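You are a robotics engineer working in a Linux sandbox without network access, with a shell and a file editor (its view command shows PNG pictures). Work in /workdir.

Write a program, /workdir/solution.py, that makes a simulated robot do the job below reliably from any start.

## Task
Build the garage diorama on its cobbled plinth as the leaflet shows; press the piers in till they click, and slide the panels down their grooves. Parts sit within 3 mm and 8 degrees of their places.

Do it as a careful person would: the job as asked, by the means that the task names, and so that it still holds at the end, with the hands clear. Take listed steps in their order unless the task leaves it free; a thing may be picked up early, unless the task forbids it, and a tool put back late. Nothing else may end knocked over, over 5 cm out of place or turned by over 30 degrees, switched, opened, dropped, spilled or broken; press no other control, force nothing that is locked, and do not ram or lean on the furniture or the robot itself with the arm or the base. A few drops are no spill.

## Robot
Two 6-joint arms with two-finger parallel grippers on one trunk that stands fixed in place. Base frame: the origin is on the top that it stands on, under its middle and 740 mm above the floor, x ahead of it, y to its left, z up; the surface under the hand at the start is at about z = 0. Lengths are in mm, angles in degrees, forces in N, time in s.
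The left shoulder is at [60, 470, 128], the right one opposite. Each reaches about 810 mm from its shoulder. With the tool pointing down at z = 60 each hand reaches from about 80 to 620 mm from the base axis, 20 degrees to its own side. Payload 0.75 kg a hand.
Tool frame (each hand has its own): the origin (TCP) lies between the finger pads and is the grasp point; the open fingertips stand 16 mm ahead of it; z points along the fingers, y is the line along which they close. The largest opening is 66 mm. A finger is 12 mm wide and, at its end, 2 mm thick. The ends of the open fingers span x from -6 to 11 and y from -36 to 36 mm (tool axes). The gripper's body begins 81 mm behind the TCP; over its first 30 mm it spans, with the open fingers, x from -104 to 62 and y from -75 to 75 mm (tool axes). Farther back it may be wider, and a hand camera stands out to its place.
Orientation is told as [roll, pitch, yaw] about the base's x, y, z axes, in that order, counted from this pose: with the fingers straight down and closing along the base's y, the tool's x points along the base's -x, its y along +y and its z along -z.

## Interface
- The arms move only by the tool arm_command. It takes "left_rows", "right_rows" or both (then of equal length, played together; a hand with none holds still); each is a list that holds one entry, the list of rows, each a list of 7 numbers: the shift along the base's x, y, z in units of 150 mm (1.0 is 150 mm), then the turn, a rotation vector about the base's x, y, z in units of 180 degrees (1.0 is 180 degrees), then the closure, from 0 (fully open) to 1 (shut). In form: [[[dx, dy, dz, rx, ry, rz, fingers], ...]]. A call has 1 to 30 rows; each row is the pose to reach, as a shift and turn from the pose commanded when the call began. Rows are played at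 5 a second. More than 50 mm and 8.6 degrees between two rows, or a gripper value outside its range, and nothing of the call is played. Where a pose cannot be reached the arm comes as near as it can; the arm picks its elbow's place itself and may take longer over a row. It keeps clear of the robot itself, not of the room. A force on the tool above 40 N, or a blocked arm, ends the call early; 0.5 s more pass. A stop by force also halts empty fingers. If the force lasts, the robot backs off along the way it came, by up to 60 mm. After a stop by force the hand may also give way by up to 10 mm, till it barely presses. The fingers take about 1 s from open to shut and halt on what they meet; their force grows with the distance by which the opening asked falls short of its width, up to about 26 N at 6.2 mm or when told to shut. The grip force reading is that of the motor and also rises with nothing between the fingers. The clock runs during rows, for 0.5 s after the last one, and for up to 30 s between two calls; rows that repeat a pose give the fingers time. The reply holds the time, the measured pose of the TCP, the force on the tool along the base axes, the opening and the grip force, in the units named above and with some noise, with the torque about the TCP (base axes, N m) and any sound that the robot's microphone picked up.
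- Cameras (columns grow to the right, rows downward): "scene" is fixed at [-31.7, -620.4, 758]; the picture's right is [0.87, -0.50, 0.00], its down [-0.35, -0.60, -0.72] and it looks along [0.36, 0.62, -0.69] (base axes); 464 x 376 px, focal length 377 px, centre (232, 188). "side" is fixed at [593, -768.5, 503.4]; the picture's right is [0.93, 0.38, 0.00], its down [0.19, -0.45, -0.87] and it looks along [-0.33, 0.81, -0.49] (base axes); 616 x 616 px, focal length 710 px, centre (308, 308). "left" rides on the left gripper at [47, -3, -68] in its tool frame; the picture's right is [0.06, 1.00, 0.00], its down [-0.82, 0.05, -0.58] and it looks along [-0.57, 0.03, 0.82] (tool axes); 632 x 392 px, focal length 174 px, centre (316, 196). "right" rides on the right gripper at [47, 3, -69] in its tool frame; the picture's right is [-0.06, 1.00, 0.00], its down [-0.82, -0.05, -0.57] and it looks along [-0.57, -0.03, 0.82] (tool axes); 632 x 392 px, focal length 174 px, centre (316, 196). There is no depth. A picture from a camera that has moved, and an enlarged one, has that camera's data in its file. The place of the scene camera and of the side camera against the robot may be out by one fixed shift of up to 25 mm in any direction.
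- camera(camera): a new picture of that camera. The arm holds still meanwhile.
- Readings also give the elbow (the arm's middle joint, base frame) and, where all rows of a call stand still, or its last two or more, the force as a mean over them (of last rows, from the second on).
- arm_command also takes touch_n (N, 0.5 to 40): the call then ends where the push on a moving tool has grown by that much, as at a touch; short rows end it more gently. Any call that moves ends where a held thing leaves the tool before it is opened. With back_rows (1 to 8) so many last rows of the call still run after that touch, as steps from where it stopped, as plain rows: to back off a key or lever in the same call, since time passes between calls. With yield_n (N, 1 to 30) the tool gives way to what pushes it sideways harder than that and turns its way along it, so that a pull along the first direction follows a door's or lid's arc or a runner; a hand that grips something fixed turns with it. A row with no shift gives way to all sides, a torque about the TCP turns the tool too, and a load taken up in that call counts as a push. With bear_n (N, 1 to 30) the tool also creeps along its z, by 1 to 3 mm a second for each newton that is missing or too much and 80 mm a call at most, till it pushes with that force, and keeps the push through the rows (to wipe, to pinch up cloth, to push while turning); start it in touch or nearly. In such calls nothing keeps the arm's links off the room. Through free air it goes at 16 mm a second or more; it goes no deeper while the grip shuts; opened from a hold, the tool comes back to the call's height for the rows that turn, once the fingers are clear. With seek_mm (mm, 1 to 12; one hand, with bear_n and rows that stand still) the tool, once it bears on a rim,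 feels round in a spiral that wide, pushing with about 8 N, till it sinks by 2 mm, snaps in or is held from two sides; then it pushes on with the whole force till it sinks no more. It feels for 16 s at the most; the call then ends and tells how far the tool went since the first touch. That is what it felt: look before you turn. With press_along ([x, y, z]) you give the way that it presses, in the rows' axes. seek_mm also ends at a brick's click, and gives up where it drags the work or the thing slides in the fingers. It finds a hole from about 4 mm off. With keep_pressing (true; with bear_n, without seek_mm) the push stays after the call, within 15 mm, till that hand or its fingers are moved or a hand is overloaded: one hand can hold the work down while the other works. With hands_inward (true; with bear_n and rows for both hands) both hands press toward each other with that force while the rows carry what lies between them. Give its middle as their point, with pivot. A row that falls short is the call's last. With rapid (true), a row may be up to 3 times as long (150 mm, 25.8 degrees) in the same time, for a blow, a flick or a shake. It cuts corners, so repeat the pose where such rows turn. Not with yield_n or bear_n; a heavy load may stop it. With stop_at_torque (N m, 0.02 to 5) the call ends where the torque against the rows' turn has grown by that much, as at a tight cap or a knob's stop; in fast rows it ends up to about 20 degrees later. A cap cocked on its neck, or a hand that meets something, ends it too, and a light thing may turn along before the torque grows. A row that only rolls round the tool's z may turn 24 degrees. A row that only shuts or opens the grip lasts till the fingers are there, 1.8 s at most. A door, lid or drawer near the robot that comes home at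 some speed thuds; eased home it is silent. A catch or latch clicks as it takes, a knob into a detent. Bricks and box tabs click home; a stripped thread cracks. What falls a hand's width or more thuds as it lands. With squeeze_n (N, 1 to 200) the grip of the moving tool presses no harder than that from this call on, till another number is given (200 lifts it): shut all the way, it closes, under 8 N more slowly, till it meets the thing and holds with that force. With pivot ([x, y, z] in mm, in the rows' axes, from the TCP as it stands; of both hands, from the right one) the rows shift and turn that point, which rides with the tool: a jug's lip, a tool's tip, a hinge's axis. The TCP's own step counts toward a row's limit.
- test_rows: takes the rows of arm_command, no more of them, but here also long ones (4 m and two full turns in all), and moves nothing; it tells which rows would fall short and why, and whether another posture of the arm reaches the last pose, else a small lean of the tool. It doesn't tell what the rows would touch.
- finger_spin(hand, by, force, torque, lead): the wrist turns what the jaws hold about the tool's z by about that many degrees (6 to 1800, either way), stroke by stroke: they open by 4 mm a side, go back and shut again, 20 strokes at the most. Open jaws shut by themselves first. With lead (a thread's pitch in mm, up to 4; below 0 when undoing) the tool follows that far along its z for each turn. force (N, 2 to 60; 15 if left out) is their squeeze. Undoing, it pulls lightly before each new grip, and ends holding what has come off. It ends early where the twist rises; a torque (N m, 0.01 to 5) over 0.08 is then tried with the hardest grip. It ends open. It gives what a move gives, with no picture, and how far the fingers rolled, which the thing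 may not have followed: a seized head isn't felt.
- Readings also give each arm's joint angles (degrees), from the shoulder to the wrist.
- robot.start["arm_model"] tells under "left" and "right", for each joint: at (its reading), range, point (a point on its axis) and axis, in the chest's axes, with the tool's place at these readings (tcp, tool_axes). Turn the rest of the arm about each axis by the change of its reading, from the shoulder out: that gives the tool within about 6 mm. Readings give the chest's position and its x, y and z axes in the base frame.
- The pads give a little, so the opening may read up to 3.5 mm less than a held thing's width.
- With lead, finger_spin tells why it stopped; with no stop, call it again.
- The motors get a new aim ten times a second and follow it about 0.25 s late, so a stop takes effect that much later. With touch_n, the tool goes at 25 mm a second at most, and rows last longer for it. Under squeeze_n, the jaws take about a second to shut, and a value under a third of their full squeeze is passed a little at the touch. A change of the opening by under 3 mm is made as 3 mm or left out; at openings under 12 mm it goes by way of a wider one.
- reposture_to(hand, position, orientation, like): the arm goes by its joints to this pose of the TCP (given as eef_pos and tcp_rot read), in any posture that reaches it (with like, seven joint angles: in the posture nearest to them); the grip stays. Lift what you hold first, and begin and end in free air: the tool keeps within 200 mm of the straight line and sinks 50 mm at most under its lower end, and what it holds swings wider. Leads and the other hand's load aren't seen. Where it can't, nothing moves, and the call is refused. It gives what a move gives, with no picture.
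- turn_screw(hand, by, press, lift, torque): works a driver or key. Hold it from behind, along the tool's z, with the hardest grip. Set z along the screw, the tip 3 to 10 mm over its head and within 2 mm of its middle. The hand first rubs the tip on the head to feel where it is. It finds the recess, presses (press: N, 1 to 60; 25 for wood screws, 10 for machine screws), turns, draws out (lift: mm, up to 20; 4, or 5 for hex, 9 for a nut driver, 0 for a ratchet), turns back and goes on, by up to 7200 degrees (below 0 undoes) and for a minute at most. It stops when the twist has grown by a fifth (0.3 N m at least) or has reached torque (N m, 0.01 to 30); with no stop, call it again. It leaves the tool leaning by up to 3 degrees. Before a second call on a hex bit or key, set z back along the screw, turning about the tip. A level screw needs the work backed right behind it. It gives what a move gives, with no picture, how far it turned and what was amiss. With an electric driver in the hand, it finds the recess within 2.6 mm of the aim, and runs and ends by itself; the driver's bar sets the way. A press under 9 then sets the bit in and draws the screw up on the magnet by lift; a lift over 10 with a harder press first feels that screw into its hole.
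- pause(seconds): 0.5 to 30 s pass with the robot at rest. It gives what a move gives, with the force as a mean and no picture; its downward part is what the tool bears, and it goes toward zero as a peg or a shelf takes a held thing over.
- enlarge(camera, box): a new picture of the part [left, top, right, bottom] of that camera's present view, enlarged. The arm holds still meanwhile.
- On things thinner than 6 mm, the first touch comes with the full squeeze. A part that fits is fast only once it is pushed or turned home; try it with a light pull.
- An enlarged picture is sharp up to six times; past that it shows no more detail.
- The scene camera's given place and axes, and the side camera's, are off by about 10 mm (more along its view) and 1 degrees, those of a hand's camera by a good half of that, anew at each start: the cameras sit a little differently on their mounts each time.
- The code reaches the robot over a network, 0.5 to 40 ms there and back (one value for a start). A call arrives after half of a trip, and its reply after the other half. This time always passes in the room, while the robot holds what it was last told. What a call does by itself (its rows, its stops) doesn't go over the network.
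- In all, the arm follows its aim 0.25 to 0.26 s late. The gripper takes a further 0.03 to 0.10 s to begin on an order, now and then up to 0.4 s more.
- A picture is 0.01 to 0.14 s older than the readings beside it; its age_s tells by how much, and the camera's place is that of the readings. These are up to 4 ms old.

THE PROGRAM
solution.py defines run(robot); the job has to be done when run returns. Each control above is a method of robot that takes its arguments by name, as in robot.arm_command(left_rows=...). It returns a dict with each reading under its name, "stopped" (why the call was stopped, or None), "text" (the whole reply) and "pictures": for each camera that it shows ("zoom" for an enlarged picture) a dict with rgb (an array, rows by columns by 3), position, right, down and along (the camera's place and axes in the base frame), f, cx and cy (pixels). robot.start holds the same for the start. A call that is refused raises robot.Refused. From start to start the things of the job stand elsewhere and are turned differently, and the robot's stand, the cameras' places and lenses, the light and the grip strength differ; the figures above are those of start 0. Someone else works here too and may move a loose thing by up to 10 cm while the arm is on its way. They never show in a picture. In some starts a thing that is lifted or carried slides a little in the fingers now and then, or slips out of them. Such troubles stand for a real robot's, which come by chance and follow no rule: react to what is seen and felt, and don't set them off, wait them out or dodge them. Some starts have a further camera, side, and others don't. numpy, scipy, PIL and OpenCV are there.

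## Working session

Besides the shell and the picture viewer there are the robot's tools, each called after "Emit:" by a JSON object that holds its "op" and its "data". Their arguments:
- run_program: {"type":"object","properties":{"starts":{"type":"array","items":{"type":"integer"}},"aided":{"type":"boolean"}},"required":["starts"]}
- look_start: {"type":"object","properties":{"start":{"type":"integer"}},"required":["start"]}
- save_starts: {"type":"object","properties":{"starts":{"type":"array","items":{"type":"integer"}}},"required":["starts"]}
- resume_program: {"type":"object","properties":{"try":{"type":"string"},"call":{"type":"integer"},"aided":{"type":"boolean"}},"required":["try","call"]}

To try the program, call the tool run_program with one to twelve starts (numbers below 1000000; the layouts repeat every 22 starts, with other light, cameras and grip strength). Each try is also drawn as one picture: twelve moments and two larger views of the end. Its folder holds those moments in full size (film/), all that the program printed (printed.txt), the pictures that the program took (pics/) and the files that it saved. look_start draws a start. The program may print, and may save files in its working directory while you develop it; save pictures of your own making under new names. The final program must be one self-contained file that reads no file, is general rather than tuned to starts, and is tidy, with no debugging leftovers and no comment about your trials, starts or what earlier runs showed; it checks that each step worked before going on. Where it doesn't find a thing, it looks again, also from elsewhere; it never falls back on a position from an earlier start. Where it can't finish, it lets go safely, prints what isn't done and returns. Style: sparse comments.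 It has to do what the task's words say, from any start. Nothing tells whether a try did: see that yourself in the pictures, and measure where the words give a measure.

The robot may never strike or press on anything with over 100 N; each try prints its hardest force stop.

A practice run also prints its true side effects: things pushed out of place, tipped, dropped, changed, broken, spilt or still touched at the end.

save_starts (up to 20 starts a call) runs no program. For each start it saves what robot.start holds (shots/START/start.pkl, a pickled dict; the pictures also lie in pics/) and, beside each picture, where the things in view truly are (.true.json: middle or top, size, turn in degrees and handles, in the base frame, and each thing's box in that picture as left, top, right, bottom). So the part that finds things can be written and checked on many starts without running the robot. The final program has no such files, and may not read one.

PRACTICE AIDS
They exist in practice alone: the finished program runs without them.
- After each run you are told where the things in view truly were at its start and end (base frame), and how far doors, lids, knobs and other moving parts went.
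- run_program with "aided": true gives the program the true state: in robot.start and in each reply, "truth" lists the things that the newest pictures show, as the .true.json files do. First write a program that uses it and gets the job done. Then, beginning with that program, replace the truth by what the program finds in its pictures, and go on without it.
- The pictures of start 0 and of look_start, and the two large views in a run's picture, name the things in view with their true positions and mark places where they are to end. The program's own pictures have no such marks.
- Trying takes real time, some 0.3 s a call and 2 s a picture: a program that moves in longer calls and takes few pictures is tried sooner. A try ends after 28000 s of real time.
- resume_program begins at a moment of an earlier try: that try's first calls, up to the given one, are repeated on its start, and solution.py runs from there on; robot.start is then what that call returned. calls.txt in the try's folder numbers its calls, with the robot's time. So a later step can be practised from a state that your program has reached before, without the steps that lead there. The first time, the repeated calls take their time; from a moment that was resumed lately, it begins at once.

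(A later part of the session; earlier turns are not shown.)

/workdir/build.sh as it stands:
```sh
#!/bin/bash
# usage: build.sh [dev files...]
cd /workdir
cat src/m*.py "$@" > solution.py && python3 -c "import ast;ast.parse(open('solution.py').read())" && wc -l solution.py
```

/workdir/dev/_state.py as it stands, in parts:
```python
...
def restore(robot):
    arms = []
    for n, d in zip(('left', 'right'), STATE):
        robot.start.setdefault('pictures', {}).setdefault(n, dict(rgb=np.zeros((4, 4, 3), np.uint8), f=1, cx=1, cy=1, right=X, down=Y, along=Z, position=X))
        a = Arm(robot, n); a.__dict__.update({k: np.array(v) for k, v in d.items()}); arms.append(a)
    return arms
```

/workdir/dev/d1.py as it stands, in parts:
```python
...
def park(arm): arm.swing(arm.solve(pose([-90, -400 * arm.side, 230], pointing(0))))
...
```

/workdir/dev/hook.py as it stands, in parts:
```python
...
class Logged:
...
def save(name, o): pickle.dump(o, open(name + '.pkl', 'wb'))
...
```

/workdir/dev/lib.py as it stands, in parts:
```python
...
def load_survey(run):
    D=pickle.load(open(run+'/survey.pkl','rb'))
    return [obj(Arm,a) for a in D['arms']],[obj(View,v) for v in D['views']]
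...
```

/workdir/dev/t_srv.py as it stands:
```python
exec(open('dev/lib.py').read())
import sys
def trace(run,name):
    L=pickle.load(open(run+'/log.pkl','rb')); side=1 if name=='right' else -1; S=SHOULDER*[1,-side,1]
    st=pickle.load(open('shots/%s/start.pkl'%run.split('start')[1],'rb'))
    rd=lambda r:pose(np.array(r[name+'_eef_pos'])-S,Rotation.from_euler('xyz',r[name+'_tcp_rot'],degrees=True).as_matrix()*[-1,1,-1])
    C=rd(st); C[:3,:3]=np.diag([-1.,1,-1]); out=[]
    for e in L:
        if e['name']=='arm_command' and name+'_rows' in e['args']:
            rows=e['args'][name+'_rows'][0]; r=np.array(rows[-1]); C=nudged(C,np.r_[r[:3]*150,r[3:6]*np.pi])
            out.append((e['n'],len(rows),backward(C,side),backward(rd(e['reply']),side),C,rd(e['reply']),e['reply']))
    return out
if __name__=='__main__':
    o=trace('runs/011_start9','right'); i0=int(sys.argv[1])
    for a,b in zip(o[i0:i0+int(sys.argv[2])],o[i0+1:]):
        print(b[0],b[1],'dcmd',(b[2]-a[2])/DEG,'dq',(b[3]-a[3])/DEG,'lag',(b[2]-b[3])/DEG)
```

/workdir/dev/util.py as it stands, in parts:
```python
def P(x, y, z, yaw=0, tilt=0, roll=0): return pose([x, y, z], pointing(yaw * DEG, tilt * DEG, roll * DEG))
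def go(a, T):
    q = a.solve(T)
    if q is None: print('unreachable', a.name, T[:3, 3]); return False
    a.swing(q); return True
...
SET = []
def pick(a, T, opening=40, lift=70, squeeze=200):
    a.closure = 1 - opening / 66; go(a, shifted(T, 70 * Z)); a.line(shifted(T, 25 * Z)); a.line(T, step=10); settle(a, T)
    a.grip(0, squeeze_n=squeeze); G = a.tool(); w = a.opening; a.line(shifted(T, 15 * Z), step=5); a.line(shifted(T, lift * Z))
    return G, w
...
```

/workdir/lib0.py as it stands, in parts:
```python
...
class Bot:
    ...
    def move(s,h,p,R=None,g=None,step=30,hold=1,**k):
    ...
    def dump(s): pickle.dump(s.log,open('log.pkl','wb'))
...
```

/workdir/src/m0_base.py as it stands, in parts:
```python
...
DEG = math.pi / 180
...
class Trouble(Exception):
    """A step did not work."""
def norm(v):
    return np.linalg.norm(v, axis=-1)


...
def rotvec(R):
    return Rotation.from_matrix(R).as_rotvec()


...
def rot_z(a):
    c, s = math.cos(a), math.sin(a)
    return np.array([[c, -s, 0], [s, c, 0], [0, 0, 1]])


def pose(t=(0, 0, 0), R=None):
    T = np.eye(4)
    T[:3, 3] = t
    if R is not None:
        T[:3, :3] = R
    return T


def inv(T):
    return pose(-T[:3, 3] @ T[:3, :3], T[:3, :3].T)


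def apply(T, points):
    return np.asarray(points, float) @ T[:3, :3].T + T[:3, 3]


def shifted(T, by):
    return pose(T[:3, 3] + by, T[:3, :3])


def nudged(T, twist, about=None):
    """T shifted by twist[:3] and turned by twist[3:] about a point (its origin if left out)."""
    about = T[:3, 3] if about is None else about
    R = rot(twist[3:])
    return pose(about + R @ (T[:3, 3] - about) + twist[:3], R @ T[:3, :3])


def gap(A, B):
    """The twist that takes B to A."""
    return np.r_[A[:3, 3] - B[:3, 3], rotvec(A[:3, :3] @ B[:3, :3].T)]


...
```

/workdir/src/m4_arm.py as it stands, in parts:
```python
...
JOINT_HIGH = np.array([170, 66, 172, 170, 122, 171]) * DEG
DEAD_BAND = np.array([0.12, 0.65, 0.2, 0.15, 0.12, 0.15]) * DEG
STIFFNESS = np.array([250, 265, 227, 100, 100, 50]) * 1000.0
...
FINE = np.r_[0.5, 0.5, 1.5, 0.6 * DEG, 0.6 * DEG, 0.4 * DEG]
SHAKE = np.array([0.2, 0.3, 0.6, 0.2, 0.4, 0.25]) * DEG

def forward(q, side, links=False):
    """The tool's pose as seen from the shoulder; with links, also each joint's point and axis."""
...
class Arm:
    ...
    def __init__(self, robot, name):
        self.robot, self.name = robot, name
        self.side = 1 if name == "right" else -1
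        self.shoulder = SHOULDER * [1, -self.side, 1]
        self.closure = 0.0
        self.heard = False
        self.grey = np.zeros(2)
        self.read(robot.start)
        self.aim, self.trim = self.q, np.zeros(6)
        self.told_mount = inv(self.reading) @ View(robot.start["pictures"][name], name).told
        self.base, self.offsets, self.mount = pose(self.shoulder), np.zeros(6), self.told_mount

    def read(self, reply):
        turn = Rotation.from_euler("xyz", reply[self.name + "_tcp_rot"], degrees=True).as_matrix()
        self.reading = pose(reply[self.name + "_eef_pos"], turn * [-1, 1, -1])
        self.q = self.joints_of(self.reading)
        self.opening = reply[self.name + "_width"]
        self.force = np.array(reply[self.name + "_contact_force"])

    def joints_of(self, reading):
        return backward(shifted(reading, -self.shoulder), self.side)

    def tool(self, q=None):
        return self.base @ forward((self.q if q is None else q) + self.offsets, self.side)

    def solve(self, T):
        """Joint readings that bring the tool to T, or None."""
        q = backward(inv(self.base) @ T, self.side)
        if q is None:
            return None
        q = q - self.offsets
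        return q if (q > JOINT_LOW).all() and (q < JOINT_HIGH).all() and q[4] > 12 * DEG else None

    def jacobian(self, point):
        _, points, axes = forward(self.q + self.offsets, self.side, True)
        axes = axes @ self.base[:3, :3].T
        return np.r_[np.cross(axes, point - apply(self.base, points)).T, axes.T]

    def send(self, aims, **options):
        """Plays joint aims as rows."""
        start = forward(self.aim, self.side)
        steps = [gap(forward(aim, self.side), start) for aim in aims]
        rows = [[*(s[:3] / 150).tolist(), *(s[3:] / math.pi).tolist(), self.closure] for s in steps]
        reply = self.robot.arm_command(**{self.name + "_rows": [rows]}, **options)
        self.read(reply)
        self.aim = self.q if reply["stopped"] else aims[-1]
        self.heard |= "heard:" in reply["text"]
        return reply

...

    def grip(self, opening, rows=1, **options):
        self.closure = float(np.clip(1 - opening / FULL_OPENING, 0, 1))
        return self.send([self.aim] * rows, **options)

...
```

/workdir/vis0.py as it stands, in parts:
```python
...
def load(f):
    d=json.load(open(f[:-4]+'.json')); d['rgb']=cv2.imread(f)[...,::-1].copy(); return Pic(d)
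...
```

```bash
cd /workdir && cat > dev/t_a.py <<'E'
exec(open('/workdir/dev/lib.py').read())
L=pickle.load(open('runs/016_start2/log.pkl','rb'))
arms,_=load_survey('runs/011_start2'); a=arms[0]
def tq(a,r):
    _,pts,ax=forward(a.q,a.side,True); p=forward(a.q,a.side)[:3,3]
    J=np.r_[np.cross(ax,p-pts).T,ax.T]
    return J.T@np.r_[r['left_contact_force'],np.array(r['left_ft_torque'])*1000]
cmd=None; D=[]
for e in L:
    r=e['reply']
    if 'left_rows' not in e['args']: continue
    q0=a.q.copy(); a.read(r); row=np.array(e['args']['left_rows'][0][-1])
    if cmd is None: cmd=a.reading.copy()
    else: cmd=nudged(cmd,np.r_[row[:3]*150,row[3:6]*math.pi])
    aim=a.joints_of(cmd)
    D.append((e['n'],len(e['args']['left_rows'][0]),(a.q-q0)/DEG,(aim-a.q)/DEG,tq(a,r)/1000,a.q/DEG,gap(cmd,a.reading),np.abs(row[:6]).max()>0))
pickle.dump(D,open('v/D.pkl','wb'))
for d in D[60:105]: print(d[0],d[1],d[2],d[3],d[4])
E
python3 dev/t_a.py | cut -c1-260
```

```text
61 1 [ 0.06  0.01  0.23 -0.14 -0.4  -0.11] [ 0.06 -0.91  0.37 -0.45 -0.31  0.19] [ 0.01 -1.03 -1.61 -0.13 -0.79  0.01]
62 1 [ 0.03 -0.02  0.38  0.01 -0.5  -0.05] [-0.   -0.87  0.29 -0.42 -0.11  0.23] [ 0.14 -2.51 -2.88 -0.05 -1.19  0.04]
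63 1 [-0.06 -0.01  0.01  0.14  0.   -0.07] [ 0.01 -1.73  0.25 -0.53 -0.08  0.32] [ 0.05 -1.68 -4.58 -0.17 -3.21 -0.  ]
64 1 [-0.01  0.02 -0.03  0.    0.01 -0.01] [-0.01 -1.75  0.32 -0.55 -0.08  0.36] [-0.17 -1.76 -4.62 -0.22 -3.22 -0.01]
65 1 [0. 0. 0. 0. 0. 0.] [-0.04 -1.75  0.37 -0.57 -0.09  0.4 ] [ 0.15 -1.68 -4.3  -0.1  -2.94 -0.  ]
66 1 [-0.02 -0.2   0.38 -0.07 -0.23  0.4 ] [-0.05 -1.55  0.04 -0.51  0.14  0.04] [-0.41  1.04 -0.6  -0.02 -1.28  0.04]
67 1 [ 0.02 -0.09  0.12 -0.08  0.18  0.02] [-0.09 -1.46 -0.16 -0.42  0.04 -0.08] [0.18 1.3  1.35 0.18 0.41 0.03]
68 1 [ 0.03 -0.01 -0.08 -0.07  0.16  0.03] [-0.15 -1.45 -0.23 -0.31 -0.09 -0.22] [0.04 2.12 2.15 0.19 0.71 0.06]
69 1 [-0.03  0.1  -0.61  0.15  0.36 -0.27] [-0.15 -1.55  0.22 -0.4  -0.42 -0.07] [0.21 2.02 2.56 0.07 1.2  0.02]
70 1 [-0.13 -0.08  0.34  0.15 -0.39 -0.13] [-0.05 -0.61 -0.21 -0.54  0.09  0.03] [-0.32  0.89  2.23 -0.12  1.47  0.  ]
71 1 [ 0.01  0.05  0.46 -0.07 -0.58  0.05] [-0.04 -0.2  -0.13 -0.51  0.05  0.01] [-0.56 -2.05  0.03 -0.26  1.14 -0.01]
72 1 [-0.03  0.44 -0.06  0.04  0.12 -0.03] [ 0.01 -0.57  0.24 -0.57 -0.44  0.05] [-0.53  0.19  2.28 -0.15  2.19  0.03]
73 2 [ 0.    0.13  0.02  0.01 -0.29  0.01] [ 0.03 -0.63  0.75 -0.62 -0.8   0.05] [-0.45 -1.52 -0.61 -0.21  0.46  0.04]
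74 2 [ 0.01 -0.03  0.21 -0.   -0.18  0.02] [ 0.06 -0.57  0.91 -0.66 -0.99  0.05] [-0.01 -4.75 -3.66 -0.12 -0.63 -0.04]
75 2 [ 0.12 -0.31  0.73 -0.2  -0.79 -0.03] [-0.03  0.15  0.56 -0.5  -0.22  0.08] [-0.49 -5.73 -3.58 -0.28 -0.13  0.01]
76 2 [ 0.01  0.01 -0.04  0.    0.03  0.01] [-0.06 -0.66  0.22 -0.47 -0.21  0.09] [ 0.42 -3.26 -1.81  0.03  0.1  -0.01]
77 1 [0. 0. 0. 0. 0. 0.] [-0.06 -0.66  0.22 -0.47 -0.21  0.09] [-0.07 -1.38 -0.58 -0.1   0.29 -0.  ]
78 6 [  0.04  -0.07 -10.44   0.36  10.75  -0.03] [ 0.13 -0.47 -0.85 -0.42  0.55  0.06] [ 0.19  1.79  3.41  0.1   2.32 -0.  ]
79 9 [29.34 -3.19  6.59 -0.66 -2.74 29.19] [-0.12 -2.22  0.33 -0.25 -0.12  0.15] [ 0.21 -1.03 -4.7  -0.1  -3.76 -0.04]
80 4 [-0.53 -0.19  8.49  0.15 -8.57 -0.13] [-0.12 -0.82  0.22 -0.15 -0.13 -0.03] [-0.26 -1.43 -1.55 -0.11 -0.53  0.02]
81 4 [ 0.02  0.3   3.35  0.03 -4.48  0.07] [-0.05 -0.24  0.11 -0.19  0.13 -0.01] [-0.06 -1.97 -1.2  -0.13  0.12 -0.01]
82 1 [-0.01  0.14  0.05 -0.1   0.09  0.  ] [-0.04 -0.12 -0.73 -0.11  0.84 -0.01] [-0.62  0.36  2.5  -0.07  1.75  0.02]
83 1 [-0.01  0.21 -0.51  0.23  0.59 -0.09] [-0.05 -0.3  -0.58 -0.15  0.5  -0.02] [-0.57  1.33  3.51 -0.2   2.18 -0.01]
84 1 [ 0.    0.04 -0.28  0.    0.24 -0.01] [-0.06 -0.34 -0.4  -0.12  0.32 -0.04] [-0.01  0.64  3.19 -0.02  2.23 -0.04]
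85 1 [-0.01  0.   -0.02  0.    0.02 -0.01] [-0.06 -0.36 -0.45 -0.09  0.35 -0.06] [-0.29  0.46  2.37 -0.1   1.75  0.02]
86 1 [0. 0. 0. 0. 0. 0.] [-0.06 -0.36 -0.47 -0.06  0.35 -0.08] [ 0.15  0.28  2.21  0.04  1.65 -0.01]
87 1 [ 0.02  0.02 -0.04 -0.03  0.11  0.02] [-0.08 -0.38 -0.46 -0.    0.24 -0.11] [ 0.02  1.29  3.29  0.01  1.99 -0.01]
88 1 [0. 0. 0. 0. 0. 0.] [-0.09 -0.38 -0.46  0.04  0.19 -0.14] [0.1  1.05 3.08 0.02 1.92 0.01]
89 1 [-0.    0.03 -0.19  0.04  0.06 -0.01] [-0.1  -0.41 -0.28  0.05  0.08 -0.15] [0.06 0.88 3.74 0.05 2.6  0.03]
90 1 [0. 0. 0. 0. 0. 0.] [-0.11 -0.42 -0.28  0.08  0.09 -0.17] [ 0.3   1.    3.69  0.13  2.49 -0.  ]
91 1 [0. 0. 0. 0. 0. 0.] [-0.12 -0.42 -0.25  0.1   0.07 -0.19] [0.13 0.82 3.37 0.07 2.28 0.01]
92 1 [0. 0. 0. 0. 0. 0.] [-0.13 -0.42 -0.22  0.13  0.04 -0.21] [-0.15  0.67  2.57 -0.06  1.74 -0.01]
93 1 [0. 0. 0. 0. 0. 0.] [-0.14 -0.42 -0.19  0.16  0.02 -0.23] [-0.06  0.56  2.51 -0.01  1.92  0.04]
94 1 [0. 0. 0. 0. 0. 0.] [-0.15 -0.42 -0.16  0.19 -0.01 -0.26] [0.1  0.13 2.12 0.04 1.77 0.04]
95 1 [-0.06  0.01 -0.01  0.39 -0.19 -0.23] [-0.1  -0.43 -0.12 -0.17  0.16 -0.05] [-0.12 -0.65  0.61 -0.12  1.04 -0.01]
96 1 [-0.01 -0.    0.    0.03 -0.1  -0.01] [-0.07 -0.43 -0.09 -0.32  0.29  0.02] [ 0.44 -1.67 -1.33 -0.02 -0.14 -0.04]
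97 1 [-0.01 -0.02  0.01 -0.07  0.19 -0.01] [-0.04 -0.41 -0.07 -0.37  0.18  0.09] [ 0.04 -0.27  1.89  0.13  1.56  0.02]
98 1 [0. 0. 0. 0. 0. 0.] [-0.02 -0.41 -0.05 -0.47  0.19  0.16] [-0.44 -0.31  1.91 -0.06  1.6   0.02]
99 1 [0. 0. 0. 0. 0. 0.] [ 0.   -0.42 -0.03 -0.57  0.2   0.22] [-0.13  0.35  2.31  0.09  1.6   0.02]
100 1 [0. 0. 0. 0. 0. 0.] [ 0.03 -0.42 -0.01 -0.66  0.22  0.29] [-0.14  0.04  2.15  0.05  1.66  0.02]
101 1 [ 0.   -0.01  0.06 -0.32 -0.07 -0.03] [ 0.05 -0.41 -0.05 -0.44  0.29  0.39] [ 0.35 -1.18 -0.72  0.16  0.15  0.01]
102 1 [ 0.03  0.11 -0.03 -0.17  0.08  0.06] [ 0.02 -0.52 -0.02 -0.27  0.21  0.33] [ 0.52 -0.11  1.4   0.29  1.03  0.  ]
103 4 [-0.01 -0.25 -0.78  0.04  1.28  0.31] [ 0.09 -2.04 -0.74 -0.23  0.72  0.24] [ 0.03  2.47  0.33 -0.08 -1.16 -0.04]
104 8 [  0.03   0.11 -19.32  -0.04  19.09  -0.47] [ 0.12 -0.53 -0.19 -0.29  0.3   0.26] [ 0.14  2.24  4.33  0.09  3.11 -0.  ]
105 8 [-24.36 -14.9   23.97   0.31  -8.85 -23.85] [-0.07 -1.8  -0.03 -0.3  -0.03 -0.24] [ 0.11  0.1  -3.68 -0.14 -2.92  0.  ]
```

```bash
cd /workdir && cat dev/t_srv2.py; cat > dev/t_a.py <<'E'
exec(open('/workdir/dev/lib.py').read())
D=pickle.load(open('v/D.pkl','rb'))
# lag after clearly moving, by joint and direction, late in call (single/2-row calls only)
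for j in range(6):
    for s in (1,-1):
        l=np.array([d[3][j] for d in D if d[1]<=2 and d[2][j]*s>0.06])
        m=np.array([d[3][j] for d in D if d[1]>2 and d[2][j]*s>1])
        print(j,s,'short',len(l),l.mean().round(2) if len(l) else '',l.std().round(2) if len(l) else '','long',len(m),m.mean().round(2),m.std().round(2))
for d in D[-33:-8]: print(d[0],d[1],d[2],d[3])
E
python3 dev/t_a.py 2>&1| cut -c1-200
```

```text
exec(open('dev/t_srv.py').read().split("if __name__")[0])
def table(run,name):
    side=1 if name=='right' else -1; o=trace(run,name); R=[]
    for n,k,c,q,C,T,r in o:
        _,P,A=forward(q,side,True); J=np.r_[np.cross(A,T[:3,3]-P).T,A.T]
        R.append(np.r_[n,k,c,q,-J.T@np.r_[np.array(r[name+'_contact_force'])/1000,r[name+'_ft_torque']]])
    return np.array(R)
if __name__=='__main__':
  for run in ('runs/011_start2','runs/011_start9'):
    for name in ('left','right'):
        R=table(run,name)[16:-1]; lag=(R[:,2:8]-R[:,8:14])/DEG; tau=R[:,14:]; dq=np.diff(R[:,8:14],axis=0,prepend=R[:1,8:14])/DEG
        print(run,name,'corr',np.array([np.corrcoef(lag[:,j],tau[:,j])[0,1] for j in range(6)]),'slope',np.array([np.polyfit(lag[:,j],tau[:,j],1)[0] for j in range(6)]))
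        for sg in (1,-1):
            print('   moved',sg,'tau',np.array([np.median(tau[sg*dq[:,j]>.25,j]) for j in range(6)]),'sd',np.array([np.std(tau[sg*dq[:,j]>.25,j]) for j in range(6)]),'lag',np.array([np.median(lag[sg*dq[:,j]>.25,j]) for j in range(6)]),'sd',np.array([np.std(lag[sg*dq[:,j]>.25,j]) for j in range(6)]))
  R=table('runs/011_start9','right')[28:62]
  for a,b in zip(R,R[1:]): print(int(b[0]),'dcmd',(b[2:8]-a[2:8])/DEG,'dq',(b[8:14]-a[8:14])/DEG,'tau',b[14:])
0 1 short 8 0.05 0.1 long 10 0.08 0.12
0 -1 short 6 -0.03 0.06 long 5 -0.0 0.12
1 1 short 25 -0.83 0.75 long 21 -0.35 0.24
1 -1 short 14 -1.48 0.8 long 12 -1.69 0.28
2 1 short 36 0.21 0.33 long 23 0.26 0.29
2 -1 short 28 0.09 0.82 long 20 -0.39 0.34
3 1 short 21 -0.33 0.14 long 8 -0.18 0.17
3 -1 short 30 -0.39 0.13 long 6 -0.48 0.18
4 1 short 33 -0.08 0.5 long 19 0.24 0.27
4 -1 short 46 -0.12 0.28 long 26 -0.3 0.26
5 1 short 20 0.28 0.17 long 13 0.38 0.22
5 -1 short 30 0.13 0.24 long 13 0.03 0.23
154 12 [-39.87 -24.22  35.11   9.62  -5.26 -42.85] [-0.18 -1.64  0.27 -0.11 -0.63 -0.05]
155 5 [ 0.05  2.06  6.05  0.33 -8.03 -2.53] [ 0.14 -0.03  0.02 -0.4  -0.55  0.26]
156 4 [-0.03  2.2   2.32  0.74 -4.21 -1.23] [ 0.16 -0.18  0.03 -0.49 -0.53  0.39]
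157 1 [ 0.06  0.05 -0.08 -0.45  0.1   0.37] [ 0.13 -0.57 -0.37 -0.53 -0.32  0.48]
158 1 [ 0.04 -0.06  0.08 -0.11 -0.12  0.09] [ 0.21 -0.48 -0.53 -0.6  -0.29  0.4 ]
159 1 [ 0.04  0.04 -0.19 -0.02  0.08 -0.11] [ 0.22 -0.52 -0.44 -0.65 -0.35  0.5 ]
160 1 [ 0.08 -0.01  0.   -0.12 -0.    0.13] [ 0.15 -0.51 -0.44 -0.54 -0.35  0.37]
161 4 [-0.09 -0.88 -1.13  0.1   2.08  0.69] [-0.04 -1.6  -0.63 -0.4   0.    0.55]
162 8 [ -0.02  -4.2  -12.73  -0.97  16.62   4.64] [ 0.06 -1.74 -0.51 -0.79 -0.24  0.69]
163 11 [ 34.27  22.24 -36.55  -5.04   5.68  36.64] [-0.03 -0.58 -0.27 -0.52  0.07  0.59]
164 3 [-0.03  6.51 -9.42  0.06  2.84  0.76] [-0.19 -0.81  0.3  -0.12 -0.25  0.29]
165 3 [-0.01 -0.02  2.56  0.1  -1.97 -0.18] [-0.16 -2.82  1.09 -0.21 -0.69 -0.23]
166 1 [-0.04 -1.1   2.94  0.06 -2.09 -0.87] [-0.08 -2.4   0.44 -0.28 -0.27  0.09]
167 1 [ 0.04 -0.29  1.33 -0.03 -1.08 -0.3 ] [-0.14 -2.26  0.21 -0.15 -0.08  0.13]
168 1 [-0.07 -0.16  1.2   0.17 -1.01 -0.22] [-0.09 -2.29  0.27 -0.23 -0.12  0.14]
169 1 [-0.05 -0.31  1.43  0.08 -1.04 -0.11] [-0.05 -2.16  0.14 -0.27 -0.18  0.03]
170 1 [-0.04  0.02  0.54  0.01 -0.7  -0.01] [ 0.   -2.33  0.68 -0.26 -0.51 -0.2 ]
171 1 [ 0.05  0.01  0.49  0.15 -0.51 -0.43] [-0.01 -2.41  0.86 -0.39 -0.61  0.03]
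172 1 [-0.02 -0.41  1.37 -0.01 -1.14 -0.25] [ 0.02 -2.06  0.08 -0.4  -0.    0.2 ]
173 1 [-0.01  0.1   0.09  0.01 -0.19 -0.03] [ 0.05 -2.21  0.46 -0.43 -0.29  0.18]
174 1 [ 0.   -0.    0.02  0.   -0.02 -0.  ] [ 0.07 -2.23  0.56 -0.46 -0.4   0.19]
175 1 [ 0.03  0.07 -0.13 -0.08  0.13  0.05] [ 0.07 -2.29  0.53 -0.41 -0.4   0.2 ]
176 1 [0. 0. 0. 0. 0. 0.] [ 0.08 -2.29  0.4  -0.41 -0.3   0.24]
177 1 [ 0.01 -0.02 -0.   -0.    0.02  0.01] [ 0.09 -2.27  0.26 -0.42 -0.22  0.27]
178 1 [ 0.02 -0.11 -0.17 -0.08  0.2   0.08] [ 0.07 -2.15  0.24 -0.35 -0.27  0.25]
```

```bash
cd /workdir && python3 - <<'E'
s=open('src/m4_arm.py').read()
a=s.index('    def send(self'); b=s.index('    def grip(self')
new='''    def lead(self, way):
        """How far the aims must lie from the joints to move them that way (-1 to 1)."""
        return self.band.mean(0) + way * (self.band[1] - self.band[0]) / 2

    def learn(self, way, short):
        """Moves the edges of the joints' dead bands by what a move fell short."""
        self.band = self.band + np.array([way <= 0, way >= 0]) * short
        half = np.clip((self.band[1] - self.band[0]) / 2, 0.3 * DEAD_BAND, 4 * DEAD_BAND)
        fixed = np.where(way > 0, self.band[1] - half, np.where(way < 0, self.band[0] + half, self.band.mean(0)))
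        self.band = np.array([fixed - half, fixed + half])

    def send(self, aims, **options):
        """Plays joint aims as rows."""
        queue = []
        for a, b in zip([self.aim, *aims], aims):
            step = gap(forward(b, self.side), forward(a, self.side))
            count = int(max(norm(step[:3]) / 45, norm(step[3:]) / (7.8 * DEG))) + 1
            queue += [a + (b - a) * k / count for k in range(1, count + 1)]
        while True:
            now, queue = (queue, []) if len(queue) <= 30 else (queue[:24], queue[24:])
            start = forward(self.aim, self.side)
            steps = [gap(forward(aim, self.side), start) for aim in now]
            rows = [[*(s[:3] / 150).tolist(), *(s[3:] / math.pi).tolist(), self.closure] for s in steps]
            reply = self.robot.arm_command(**{self.name + "_rows": [rows]}, **options)
            self.read(reply)
            self.aim = self.q if reply["stopped"] else now[-1]
            self.heard |= "heard:" in reply["text"]
            if reply["stopped"] or not queue:
                return reply

    def follow(self, path, learn=True, **options):
        """Moves through joint positions, aiming ahead by each joint's dead band."""
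        before = np.vstack([self.q, *path[:-1]])
        aims = list(path + self.lead(np.clip((path - before) / (0.05 * DEG), -1, 1)))
        if self.send(aims + aims[-1:], **options)["stopped"]:
            raise Trouble("the %s arm met something" % self.name)
        way = np.trunc(np.clip((path[-1] - before[-1]) / (0.05 * DEG), -1, 1))
        if learn:
            self.learn(way, 0.5 * np.abs(way) * np.clip(path[-1] - self.q, -3 * DEAD_BAND, 3 * DEAD_BAND))

    def swing(self, q):
        """A move by the joints, for free air."""
        poses = [self.tool(self.q + (q - self.q) * k / 12) for k in range(13)]
        steps = np.array([gap(b, a) for a, b in zip(poses, poses[1:])])
        count = int(12 * max(norm(steps[:, :3]).max() / 34, norm(steps[:, 3:]).max() / (6.5 * DEG))) + 1
        self.follow([self.q + (q - self.q) * k / count for k in range(1, count + 1)])

    def line(self, T, step=15.0, **options):
        """A straight move."""
        start = self.tool()
        twist = gap(T, start)
        count = int(max(norm(twist[:3]) / step, norm(twist[3:]) / (5 * DEG))) + 1
        path = [self.solve(nudged(start, twist * k / count)) for k in range(1, count + 1)]
        if any(q is None for q in path):
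            raise Trouble("the %s arm cannot reach that far" % self.name)
        self.follow(path, **options)

    def miss(self, T, tip):
        now = self.tool()
        return np.r_[apply(T, tip) - apply(now, tip), gap(T, now)[3:]]

    def drive(self, change, learn=1.0, push=0.0):
        """One short move of some joints; the others rest in the middle of their dead bands."""
        way, before = np.sign(change), self.q
        force = -push * self.jacobian(self.tool()[:3, 3])[2] / STIFFNESS
        self.send([self.q + change + self.lead(way) + force])
        moved = self.q - before
        stuck = way * (way * moved < 0.02 * DEG) * 0.2 * DEAD_BAND
        self.learn(way, learn * (0.35 * np.clip(change - moved, -2 * DEAD_BAND, 2 * DEAD_BAND) + stuck))

    def correction(self, T, tip, within):
        """The change of as few joints as will do, since each joint that moves lands a little off."""
        scale = np.kron(np.eye(2), within[1].T) / within[0][:, None]
        error, J = scale @ self.miss(T, tip), scale @ self.jacobian(apply(self.tool(), tip))
        changes = np.linalg.pinv(J * JOINT_SETS[:, None]) @ error * JOINT_SETS
        cost = ((error - changes @ J.T) ** 2).sum(1) + JOINT_SETS @ (0.1 + 0.03 * norm(J.T * SHAKE[:, None]) ** 2)
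        return np.abs(error).max(), changes[cost.argmin()]

    def settle(self, T, tip=(0, 0, 0), within=FINE, axes=np.eye(3), tries=15):
        """Trims the joints until a point of the tool stands at its place."""
        for attempt in range(tries):
            worst, change = self.correction(T, tip, (within, axes))
            if worst < 1 + max(0, attempt - 6) / 8:
                return True
            self.drive(change)
        return False

'''
s=s[:a]+new+s[b:]
s=s.replace("self.aim, self.trim = self.q, np.zeros(6)","self.aim, self.band = self.q, SAG + np.array([-DEAD_BAND, DEAD_BAND])")
s=s.replace("DEAD_BAND = np.array([0.12, 0.65, 0.2, 0.15, 0.12, 0.15]) * DEG","DEAD_BAND = np.array([0.12, 0.7, 0.3, 0.15, 0.2, 0.15]) * DEG\nSAG = np.array([0, -0.3, -0.3, 0, 0.15, 0]) * DEG\nJOINT_SETS = np.array(list(itertools.product((0, 1), repeat=6))[1:])")
s=s.replace("SHAKE = np.array([0.2, 0.3, 0.6, 0.2, 0.4, 0.25]) * DEG","SHAKE = np.array([0.1, 0.15, 0.25, 0.12, 0.2, 0.15]) * DEG")
open('src/m4_arm.py','w').write(s)
E
cat > dev/d5.py <<'E'
u = np.array([1, 1, 1, 57.3, 57.3, 57.3])
def local(a, H, goal):
    D = inv(goal) @ a.tool() @ H; return np.r_[D[:3, 3], rotvec(D[:3, :3])]
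def peck(a, H, goal, entry, half, capture, log, tries=14):
    tip = H[:3, 3]; rng = np.random.default_rng(1)
    S = rng.normal(size=(500, 3)) * [.6, .6, .35 * DEG]; S[0] = 0; w = np.ones(len(S))
    def fits(d): return (np.abs(d[..., 0]) + half * np.abs(d[..., 2]) < capture[0]) & (np.abs(d[..., 1]) < capture[1])
    near = fits(.7 * (S[:, None] - S))
    a.line(shifted(goal, (entry + 14) * Z) @ inv(H)); a.line(shifted(goal, (entry + 5) * Z) @ inv(H), step=5)
    within = np.r_[.7 * capture[0], .6 * capture[1], 1.3, .6 * DEG, .6 * DEG, .55 * capture[0] / half]
    for k in range(tries):
        s = S[(near @ w).argmax()] if k else S[0]
        q = a.solve(goal @ pose([s[0], s[1], entry], rot_z(s[2])) @ inv(H)); lever = -a.jacobian(apply(a.tool(), tip))[2, 1]
        n = a.robot.n; a.settle(a.tool(q - np.eye(6)[1] * 2.6 / lever), tip, within, goal[:3, :3]); log.append(('settle %d aim %s' % (a.robot.n - n, s * [1, 1, 57.3]), a.force[2], local(a, H, goal) * u))
        for i in range(6):
            h = local(a, H, goal)[2] - entry
            a.drive(np.eye(6)[1] * min(h + 4.5, 4.5) / lever, learn=float(h > 1.2)); m = local(a, H, goal); log.append(('down', a.force[2], m * u))
            if m[2] < entry - 2.5: return k + 1
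            if h < 1.2 and h - (m[2] - entry) < .4: break
        w[fits(S - m[[0, 1, 5]])] *= .25
    return 0
def run(robot):
    robot = Logged(robot); L, R = restore(robot); a = L; log = []
    try:
        for T0, T, goal, half in ((pose([120, 355, 5]), P(120, 355, 74, -90, 20), pose([110.3, 55.4, 29]), 50), (pose([45, 355, 5]), P(45, 355, 72, -90), pose([30.3, 55.4, 29]), 50),
                            (pose([45, 228, 5]), P(45, 228, 74, -90, 25), pose([70.3, .4, 29], rot_z(90 * DEG)), 35), (pose([120, 228, 5]), P(120, 228, 72, -90), pose([70.3, 110.4, 29], rot_z(90 * DEG)), 35)):
            G, w = pick(a, T, opening=24, lift=110); H = inv(T) @ T0; H[[0, 2], 3] = (inv(G) @ T0)[[0, 2], 3]
            go(a, shifted(goal @ inv(H), [-15, 15, 95])); log.append(('panel', 0, a.band / DEG))
            k = peck(a, H, goal, 68, half, (.55, 1.5), log); print('panel', k, robot.n)
            if k:
                for i in range(12):
                    h = local(a, H, goal)[2]; a.line(shifted(goal, max(h - 14, -2) * Z) @ inv(H), step=4, learn=False); log.append(('slide', a.force[2], local(a, H, goal) * u))
                    if local(a, H, goal)[2] < 1: break
                a.grip(20); a.line(shifted(a.tool(), 60 * Z))
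            else: a.line(shifted(a.tool(), 20 * Z)); go(a, P(-100, 250, 170)); a.line(P(-100, 250, 80)); a.grip(30); a.line(P(-100, 250, 170))
        park(a); print(SET)
    finally:
        save('log', robot.log); open('steps.txt', 'w').write('\n'.join('%s %.1f %s' % l for l in log))
E
./build.sh dev/hook.py dev/d1.py dev/_state.py dev/util.py dev/d5.py
```

```text
662 solution.py
```

Emit:
{"op": "resume_program", "data": {"try": "016_start2", "call": 153}}

```text
start 2: the program ran to its end; ended at 371 s after 144 calls; force stops 0; side effects: none; picture: runs/017_start2/film.png
truly, at the start (base frame, mm): long window panel middle [475.0, 370.0, 39.0], turned -90.0 degrees; garage door panel middle [400.0, 370.0, 39.0], turned -90.0 degrees; short window panel middle [475.0, 243.0, 39.0], turned -90.0 degrees; short window panel middle [400.0, 243.0, 39.0], turned -90.0 degrees; low yard panel middle [315.0, 370.0, 23.0], turned -90.0 degrees; low yard panel middle [315.0, 250.0, 23.0], turned -90.0 degrees; slate roof middle [440.0, -290.0, 28.0], turned -90.0 degrees; brick chimney middle [444.0, -387.0, 22.0], turned -87.0 degrees; petrol dispenser middle [325.0, -275.0, 36.0], turned -90.0 degrees; street lantern post middle [325.0, -345.0, 58.0], turned -90.0 degrees; blue oil drum middle [210.0, -357.0, 18.0], turned 131.0 degrees; blue oil drum middle [283.0, -187.0, 18.0], turned -85.0 degrees; tall brick pier middle [243.0, 155.0, 43.0], turned -90.0 degrees; tall brick pier middle [243.0, 99.0, 43.0], turned -90.0 degrees; tall brick pier middle [243.0, 43.0, 43.0], turned -90.0 degrees; tall brick pier middle [243.0, -13.0, 43.0], turned -90.0 degrees
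truly, at the end (base frame, mm): long window panel middle [465.0, 71.0, 63.0], turned -90.0 degrees; garage door panel middle [385.0, 72.0, 63.0], turned -91.0 degrees; short window panel middle [424.0, 126.0, 63.0], turned 0.0 degrees; short window panel middle [424.0, 16.0, 63.0], turned 0.0 degrees; low yard panel middle [315.0, 370.0, 23.0], turned -90.0 degrees; low yard panel middle [315.0, 250.0, 23.0], turned -90.0 degrees; slate roof middle [440.0, -290.0, 28.0], turned -90.0 degrees; brick chimney middle [444.0, -387.0, 22.0], turned -87.0 degrees; petrol dispenser middle [325.0, -275.0, 36.0], turned -90.0 degrees; street lantern post middle [325.0, -345.0, 58.0], turned -90.0 degrees; blue oil drum middle [210.0, -357.0, 18.0], turned 131.0 degrees; blue oil drum middle [283.0, -187.0, 18.0], turned -84.0 degrees; tall brick pier middle [465.0, 16.0, 59.0], turned -90.0 degrees; tall brick pier middle [385.0, 16.0, 59.0], turned -90.0 degrees; tall brick pier middle [465.0, 126.0, 59.0], turned -90.0 degrees; tall brick pier middle [243.0, -13.0, 43.0], turned -90.0 degrees
panel 1 26
panel 2 55
panel 5 106
panel 2 136
[9, 2, 2, 8]
```

```bash
cd /workdir && cat runs/017_start2/steps.txt | cut -c1-120; grep -n "" runs/016_start2/calls.txt | tail -3
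```

```text
panel 0.0 [[-0.06 -1.62  0.56 -0.92 -1.31  0.05]
 [ 0.09 -0.34  0.74 -0.07 -0.39  0.14]]
settle 6 aim [0. 0. 0.] 1.0 [-0.04 -0.01 71.28 -0.34 -0.14 -0.  ]
down 2.7 [-0.1  -0.06 67.27 -0.04  0.15 -0.  ]
down -3.1 [ 0.07 -0.25 62.38  0.15  0.44  0.01]
slide 1.8 [ 0.32 -0.86 49.69 -0.25 -0.03  0.05]
slide 3.2 [-0.34 -0.27 34.09 -0.16 -0.03 -0.01]
slide 4.4 [-0.33 -0.68 19.79 -0.36 -0.23  0.01]
slide 4.2 [-0.41 -0.23  6.17 -0.26 -0.14 -0.02]
slide 7.6 [-0.03  0.07  0.04 -0.25 -0.23  0.17]
panel 0.0 [[ 0.03 -1.48  0.45 -1.13 -1.4   0.28]
 [ 0.23 -0.08  0.96 -0.49 -0.32  0.69]]
settle 3 aim [0. 0. 0.] 0.0 [ 0.44 -0.39 69.29 -0.12 -0.2  -0.26]
down 3.2 [ 1.33 -0.59 66.79 -0.03 -0.11 -0.35]
down 7.8 [ 1.84 -0.49 66.59 -0.03 -0.11 -0.45]
settle 5 aim [-0.04 -0.14  0.01] 1.9 [ 0.06 -0.51 70.98 -0.39 -0.4   0.05]
down -5.1 [-0.08  0.47 63.92  0.39  0.22  0.05]
slide 3.2 [ 0.38 -0.49 49.69 -0.01 -0.19  0.03]
slide 0.2 [ 0.16 -0.24 34.82 -0.22 -0.    0.08]
slide 4.0 [ 0.28  0.69 18.77  0.19 -0.2   0.  ]
slide 2.5 [-0.68 -0.05  4.81 -0.21 -0.03  0.05]
slide 13.6 [ 0.68  0.4  -0.06 -0.01 -0.33 -0.22]
panel 0.0 [[ 0.05 -1.51  0.69 -0.86 -1.23  0.41]
 [ 0.12 -0.51  0.87 -0.74 -0.52  0.57]]
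settle 10 aim [0. 0. 0.] 2.8 [ 0.32 -0.55 69.1  -0.18  0.19  0.22]
down 1.9 [ 0.98 -1.38 67.84 -0.37 -0.25  0.15]
down 2.4 [ 1.05 -1.67 67.66 -0.76 -0.6   0.04]
settle 2 aim [-0.04 -0.14  0.01] -3.7 [ 0.16 -0.31 70.74 -0.47 -0.07  0.05]
down -0.4 [ 0.51 -0.72 67.8  -0.57 -0.51 -0.02]
down -0.4 [ 0.28 -1.52 67.42 -0.96 -0.87 -0.13]
settle 6 aim [-0.04 -0.14  0.01] -1.2 [-0.23 -0.28 69.46  0.12  0.29  0.16]
down -1.4 [ 0.04 -1.14 67.78 -0.17 -0.15  0.09]
down 6.9 [-0.22 -1.49 67.64 -0.37 -0.25  0.14]
settle 4 aim [-0.04 -0.14  0.01] 1.3 [ 0.22 -0.54 70.18 -0.17 -0.07  0.13]
down 0.0 [ 0.89 -1.37 67.43 -0.37 -0.51  0.07]
down 2.4 [ 0.7  -1.5  67.31 -0.47 -0.6   0.02]
settle 1 aim [-0.24  0.17 -0.06] 2.4 [-0.35  0.31 71.37  0.12  0.38  0.1 ]
down 0.2 [-0.2   0.36 66.55  0.23 -0.14 -0.02]
down -3.6 [-0.06  0.63 61.45  0.43 -0.67 -0.05]
slide 1.9 [ 0.62  0.72 48.53 -0.19  0.03 -0.07]
slide 4.3 [ 1.13  1.22 33.99 -0.01  0.03 -0.04]
slide 4.4 [ 0.77  0.96 20.71 -0.03  0.01  0.08]
slide 3.3 [ 1.1   1.08  7.54 -0.05  0.09  0.16]
slide 7.1 [ 1.2   1.59  0.35 -0.17  0.17  0.09]
panel 0.0 [[-0.34 -2.05  0.85 -1.03 -0.84  0.36]
 [ 0.2  -0.39  1.07  0.17 -0.63  0.61]]
settle 1 aim [0. 0. 0.] 2.8 [-0.41 -0.8  70.77 -0.48 -0.09  0.35]
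down 0.1 [ 0.52 -1.97 67.38 -0.65 -0.61  0.69]
down 9.0 [ 0.53 -2.18 67.32 -0.93 -0.93  0.81]
settle 2 aim [-0.04 -0.14  0.01] 3.0 [-0.    0.34 70.64 -0.1   0.05 -0.06]
down -3.3 [ 0.63 -0.1  65.18  0.02 -0.65 -0.13]
slide 1.5 [ 0.14  0.39 50.83  0.01 -0.16  0.22]
slide 4.2 [ 0.86  0.79 36.34  0.19 -0.24 -0.16]
slide 3.6 [ 1.11  0.67 18.68  0.   -0.48  0.31]
slide 2.5 [ 0.86  1.51  1.85  0.26 -0.08  0.24]
slide 11.0 [ 1.29  0.74 -0.27 -0.24 -0.48 -0.32]
246:246 282.1 s arm_command
247:247 282.8 s arm_command
248:248 283.5 s arm_command
```

View /workdir/runs/017_start2/film.png

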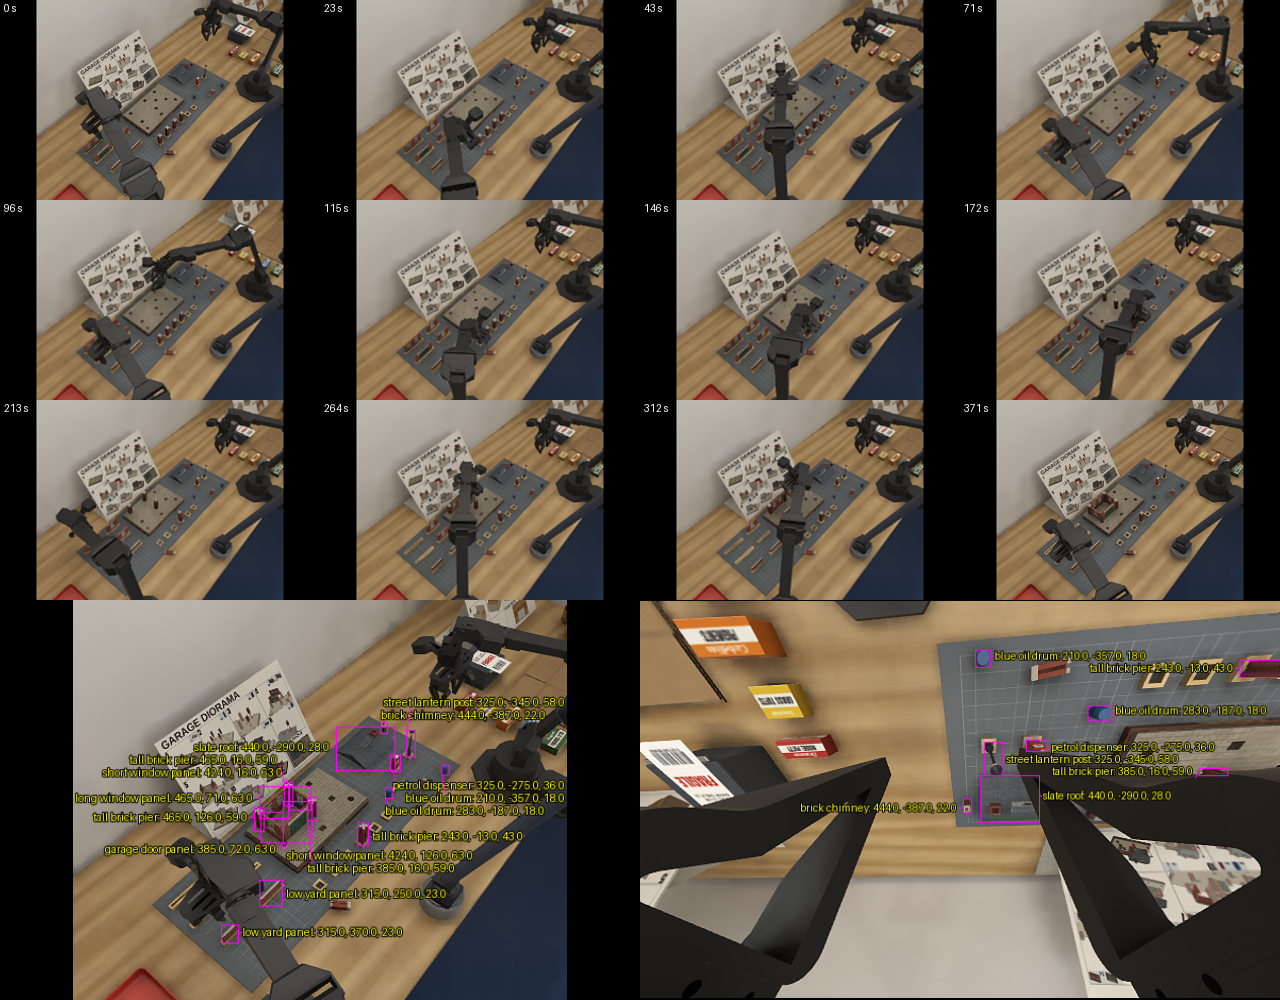

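```bash
cd /workdir && cat > dev/t_a.py <<'E'
exec(open('/workdir/dev/lib.py').read())
arms,_=load_survey('runs/011_start2'); a=arms[0]
R=[]
for run in ('016','017'):
  L=pickle.load(open('runs/%s_start2/log.pkl'%run,'rb')); cmd=None; prev=None
  for e in L:
    r=e['reply']
    if 'left_rows' not in e['args']: continue
    q0=a.q.copy(); a.read(r); row=np.array(e['args']['left_rows'][0][-1])
    cmd=a.reading.copy() if cmd is None else nudged(cmd,np.r_[row[:3]*150,row[3:6]*math.pi])
    lag=a.joints_of(cmd)-a.q
    _,pts,ax=forward(a.q,a.side,True); p=forward(a.q,a.side)[:3,3]; Jp=np.cross(ax,p-pts).T
    tau=Jp.T@np.array(r['left_contact_force'])
    n=(tau/STIFFNESS*-1-lag)/DEG
    if prev is not None and len(e['args']['left_rows'][0])==1: R.append(np.r_[norm(row[:3])*150,norm(row[3:6])*180,(n-prev)[:3],(a.q-q0)/DEG,r['time']-pt])
    prev=n; pt=r['time']
R=np.array(R)
for lo,hi in ((-1,0),(0,.3),(.3,.6),(.6,1.2),(1.2,2.5),(2.5,5),(5,10),(10,50)):
    m=(R[:,0]>lo)&(R[:,0]<=hi); print(lo,hi,m.sum(),'dn rms',np.sqrt((R[m,2:5]**2).mean(0)),'dq rms',np.sqrt((R[m,5:11]**2).mean(0)),R[m,-1].mean())
E
python3 dev/t_a.py 2>&1| cut -c1-200
```

```text
-1 0 17 dn rms [0.08 0.4  0.57] dq rms [0.04 0.08 0.17 0.25 0.21 0.27] 1.0058823529411762
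0 0.3 28 dn rms [0.07 0.12 0.26] dq rms [0.04 0.07 0.05 0.17 0.07 0.07] 0.7035714285714272
0.3 0.6 21 dn rms [0.11 0.26 0.39] dq rms [0.04 0.05 0.1  0.16 0.12 0.13] 0.7047619047619039
0.6 1.2 19 dn rms [0.09 0.27 0.4 ] dq rms [0.08 0.13 0.19 0.14 0.18 0.14] 0.7000000000000006
1.2 2.5 19 dn rms [0.12 0.32 0.54] dq rms [0.1  0.2  0.3  0.24 0.29 0.2 ] 0.7263157894736938
2.5 5 40 dn rms [0.22 0.32 0.65] dq rms [0.09 0.4  0.95 0.26 0.77 0.26] 0.7099999999999991
5 10 19 dn rms [0.17 0.56 0.54] dq rms [0.05 0.29 1.01 0.17 0.89 0.32] 0.7105263157894729
10 50 32 dn rms [0.34 1.52 1.09] dq rms [0.17 0.9  2.68 0.54 1.75 0.47] 0.7124999999999986
```

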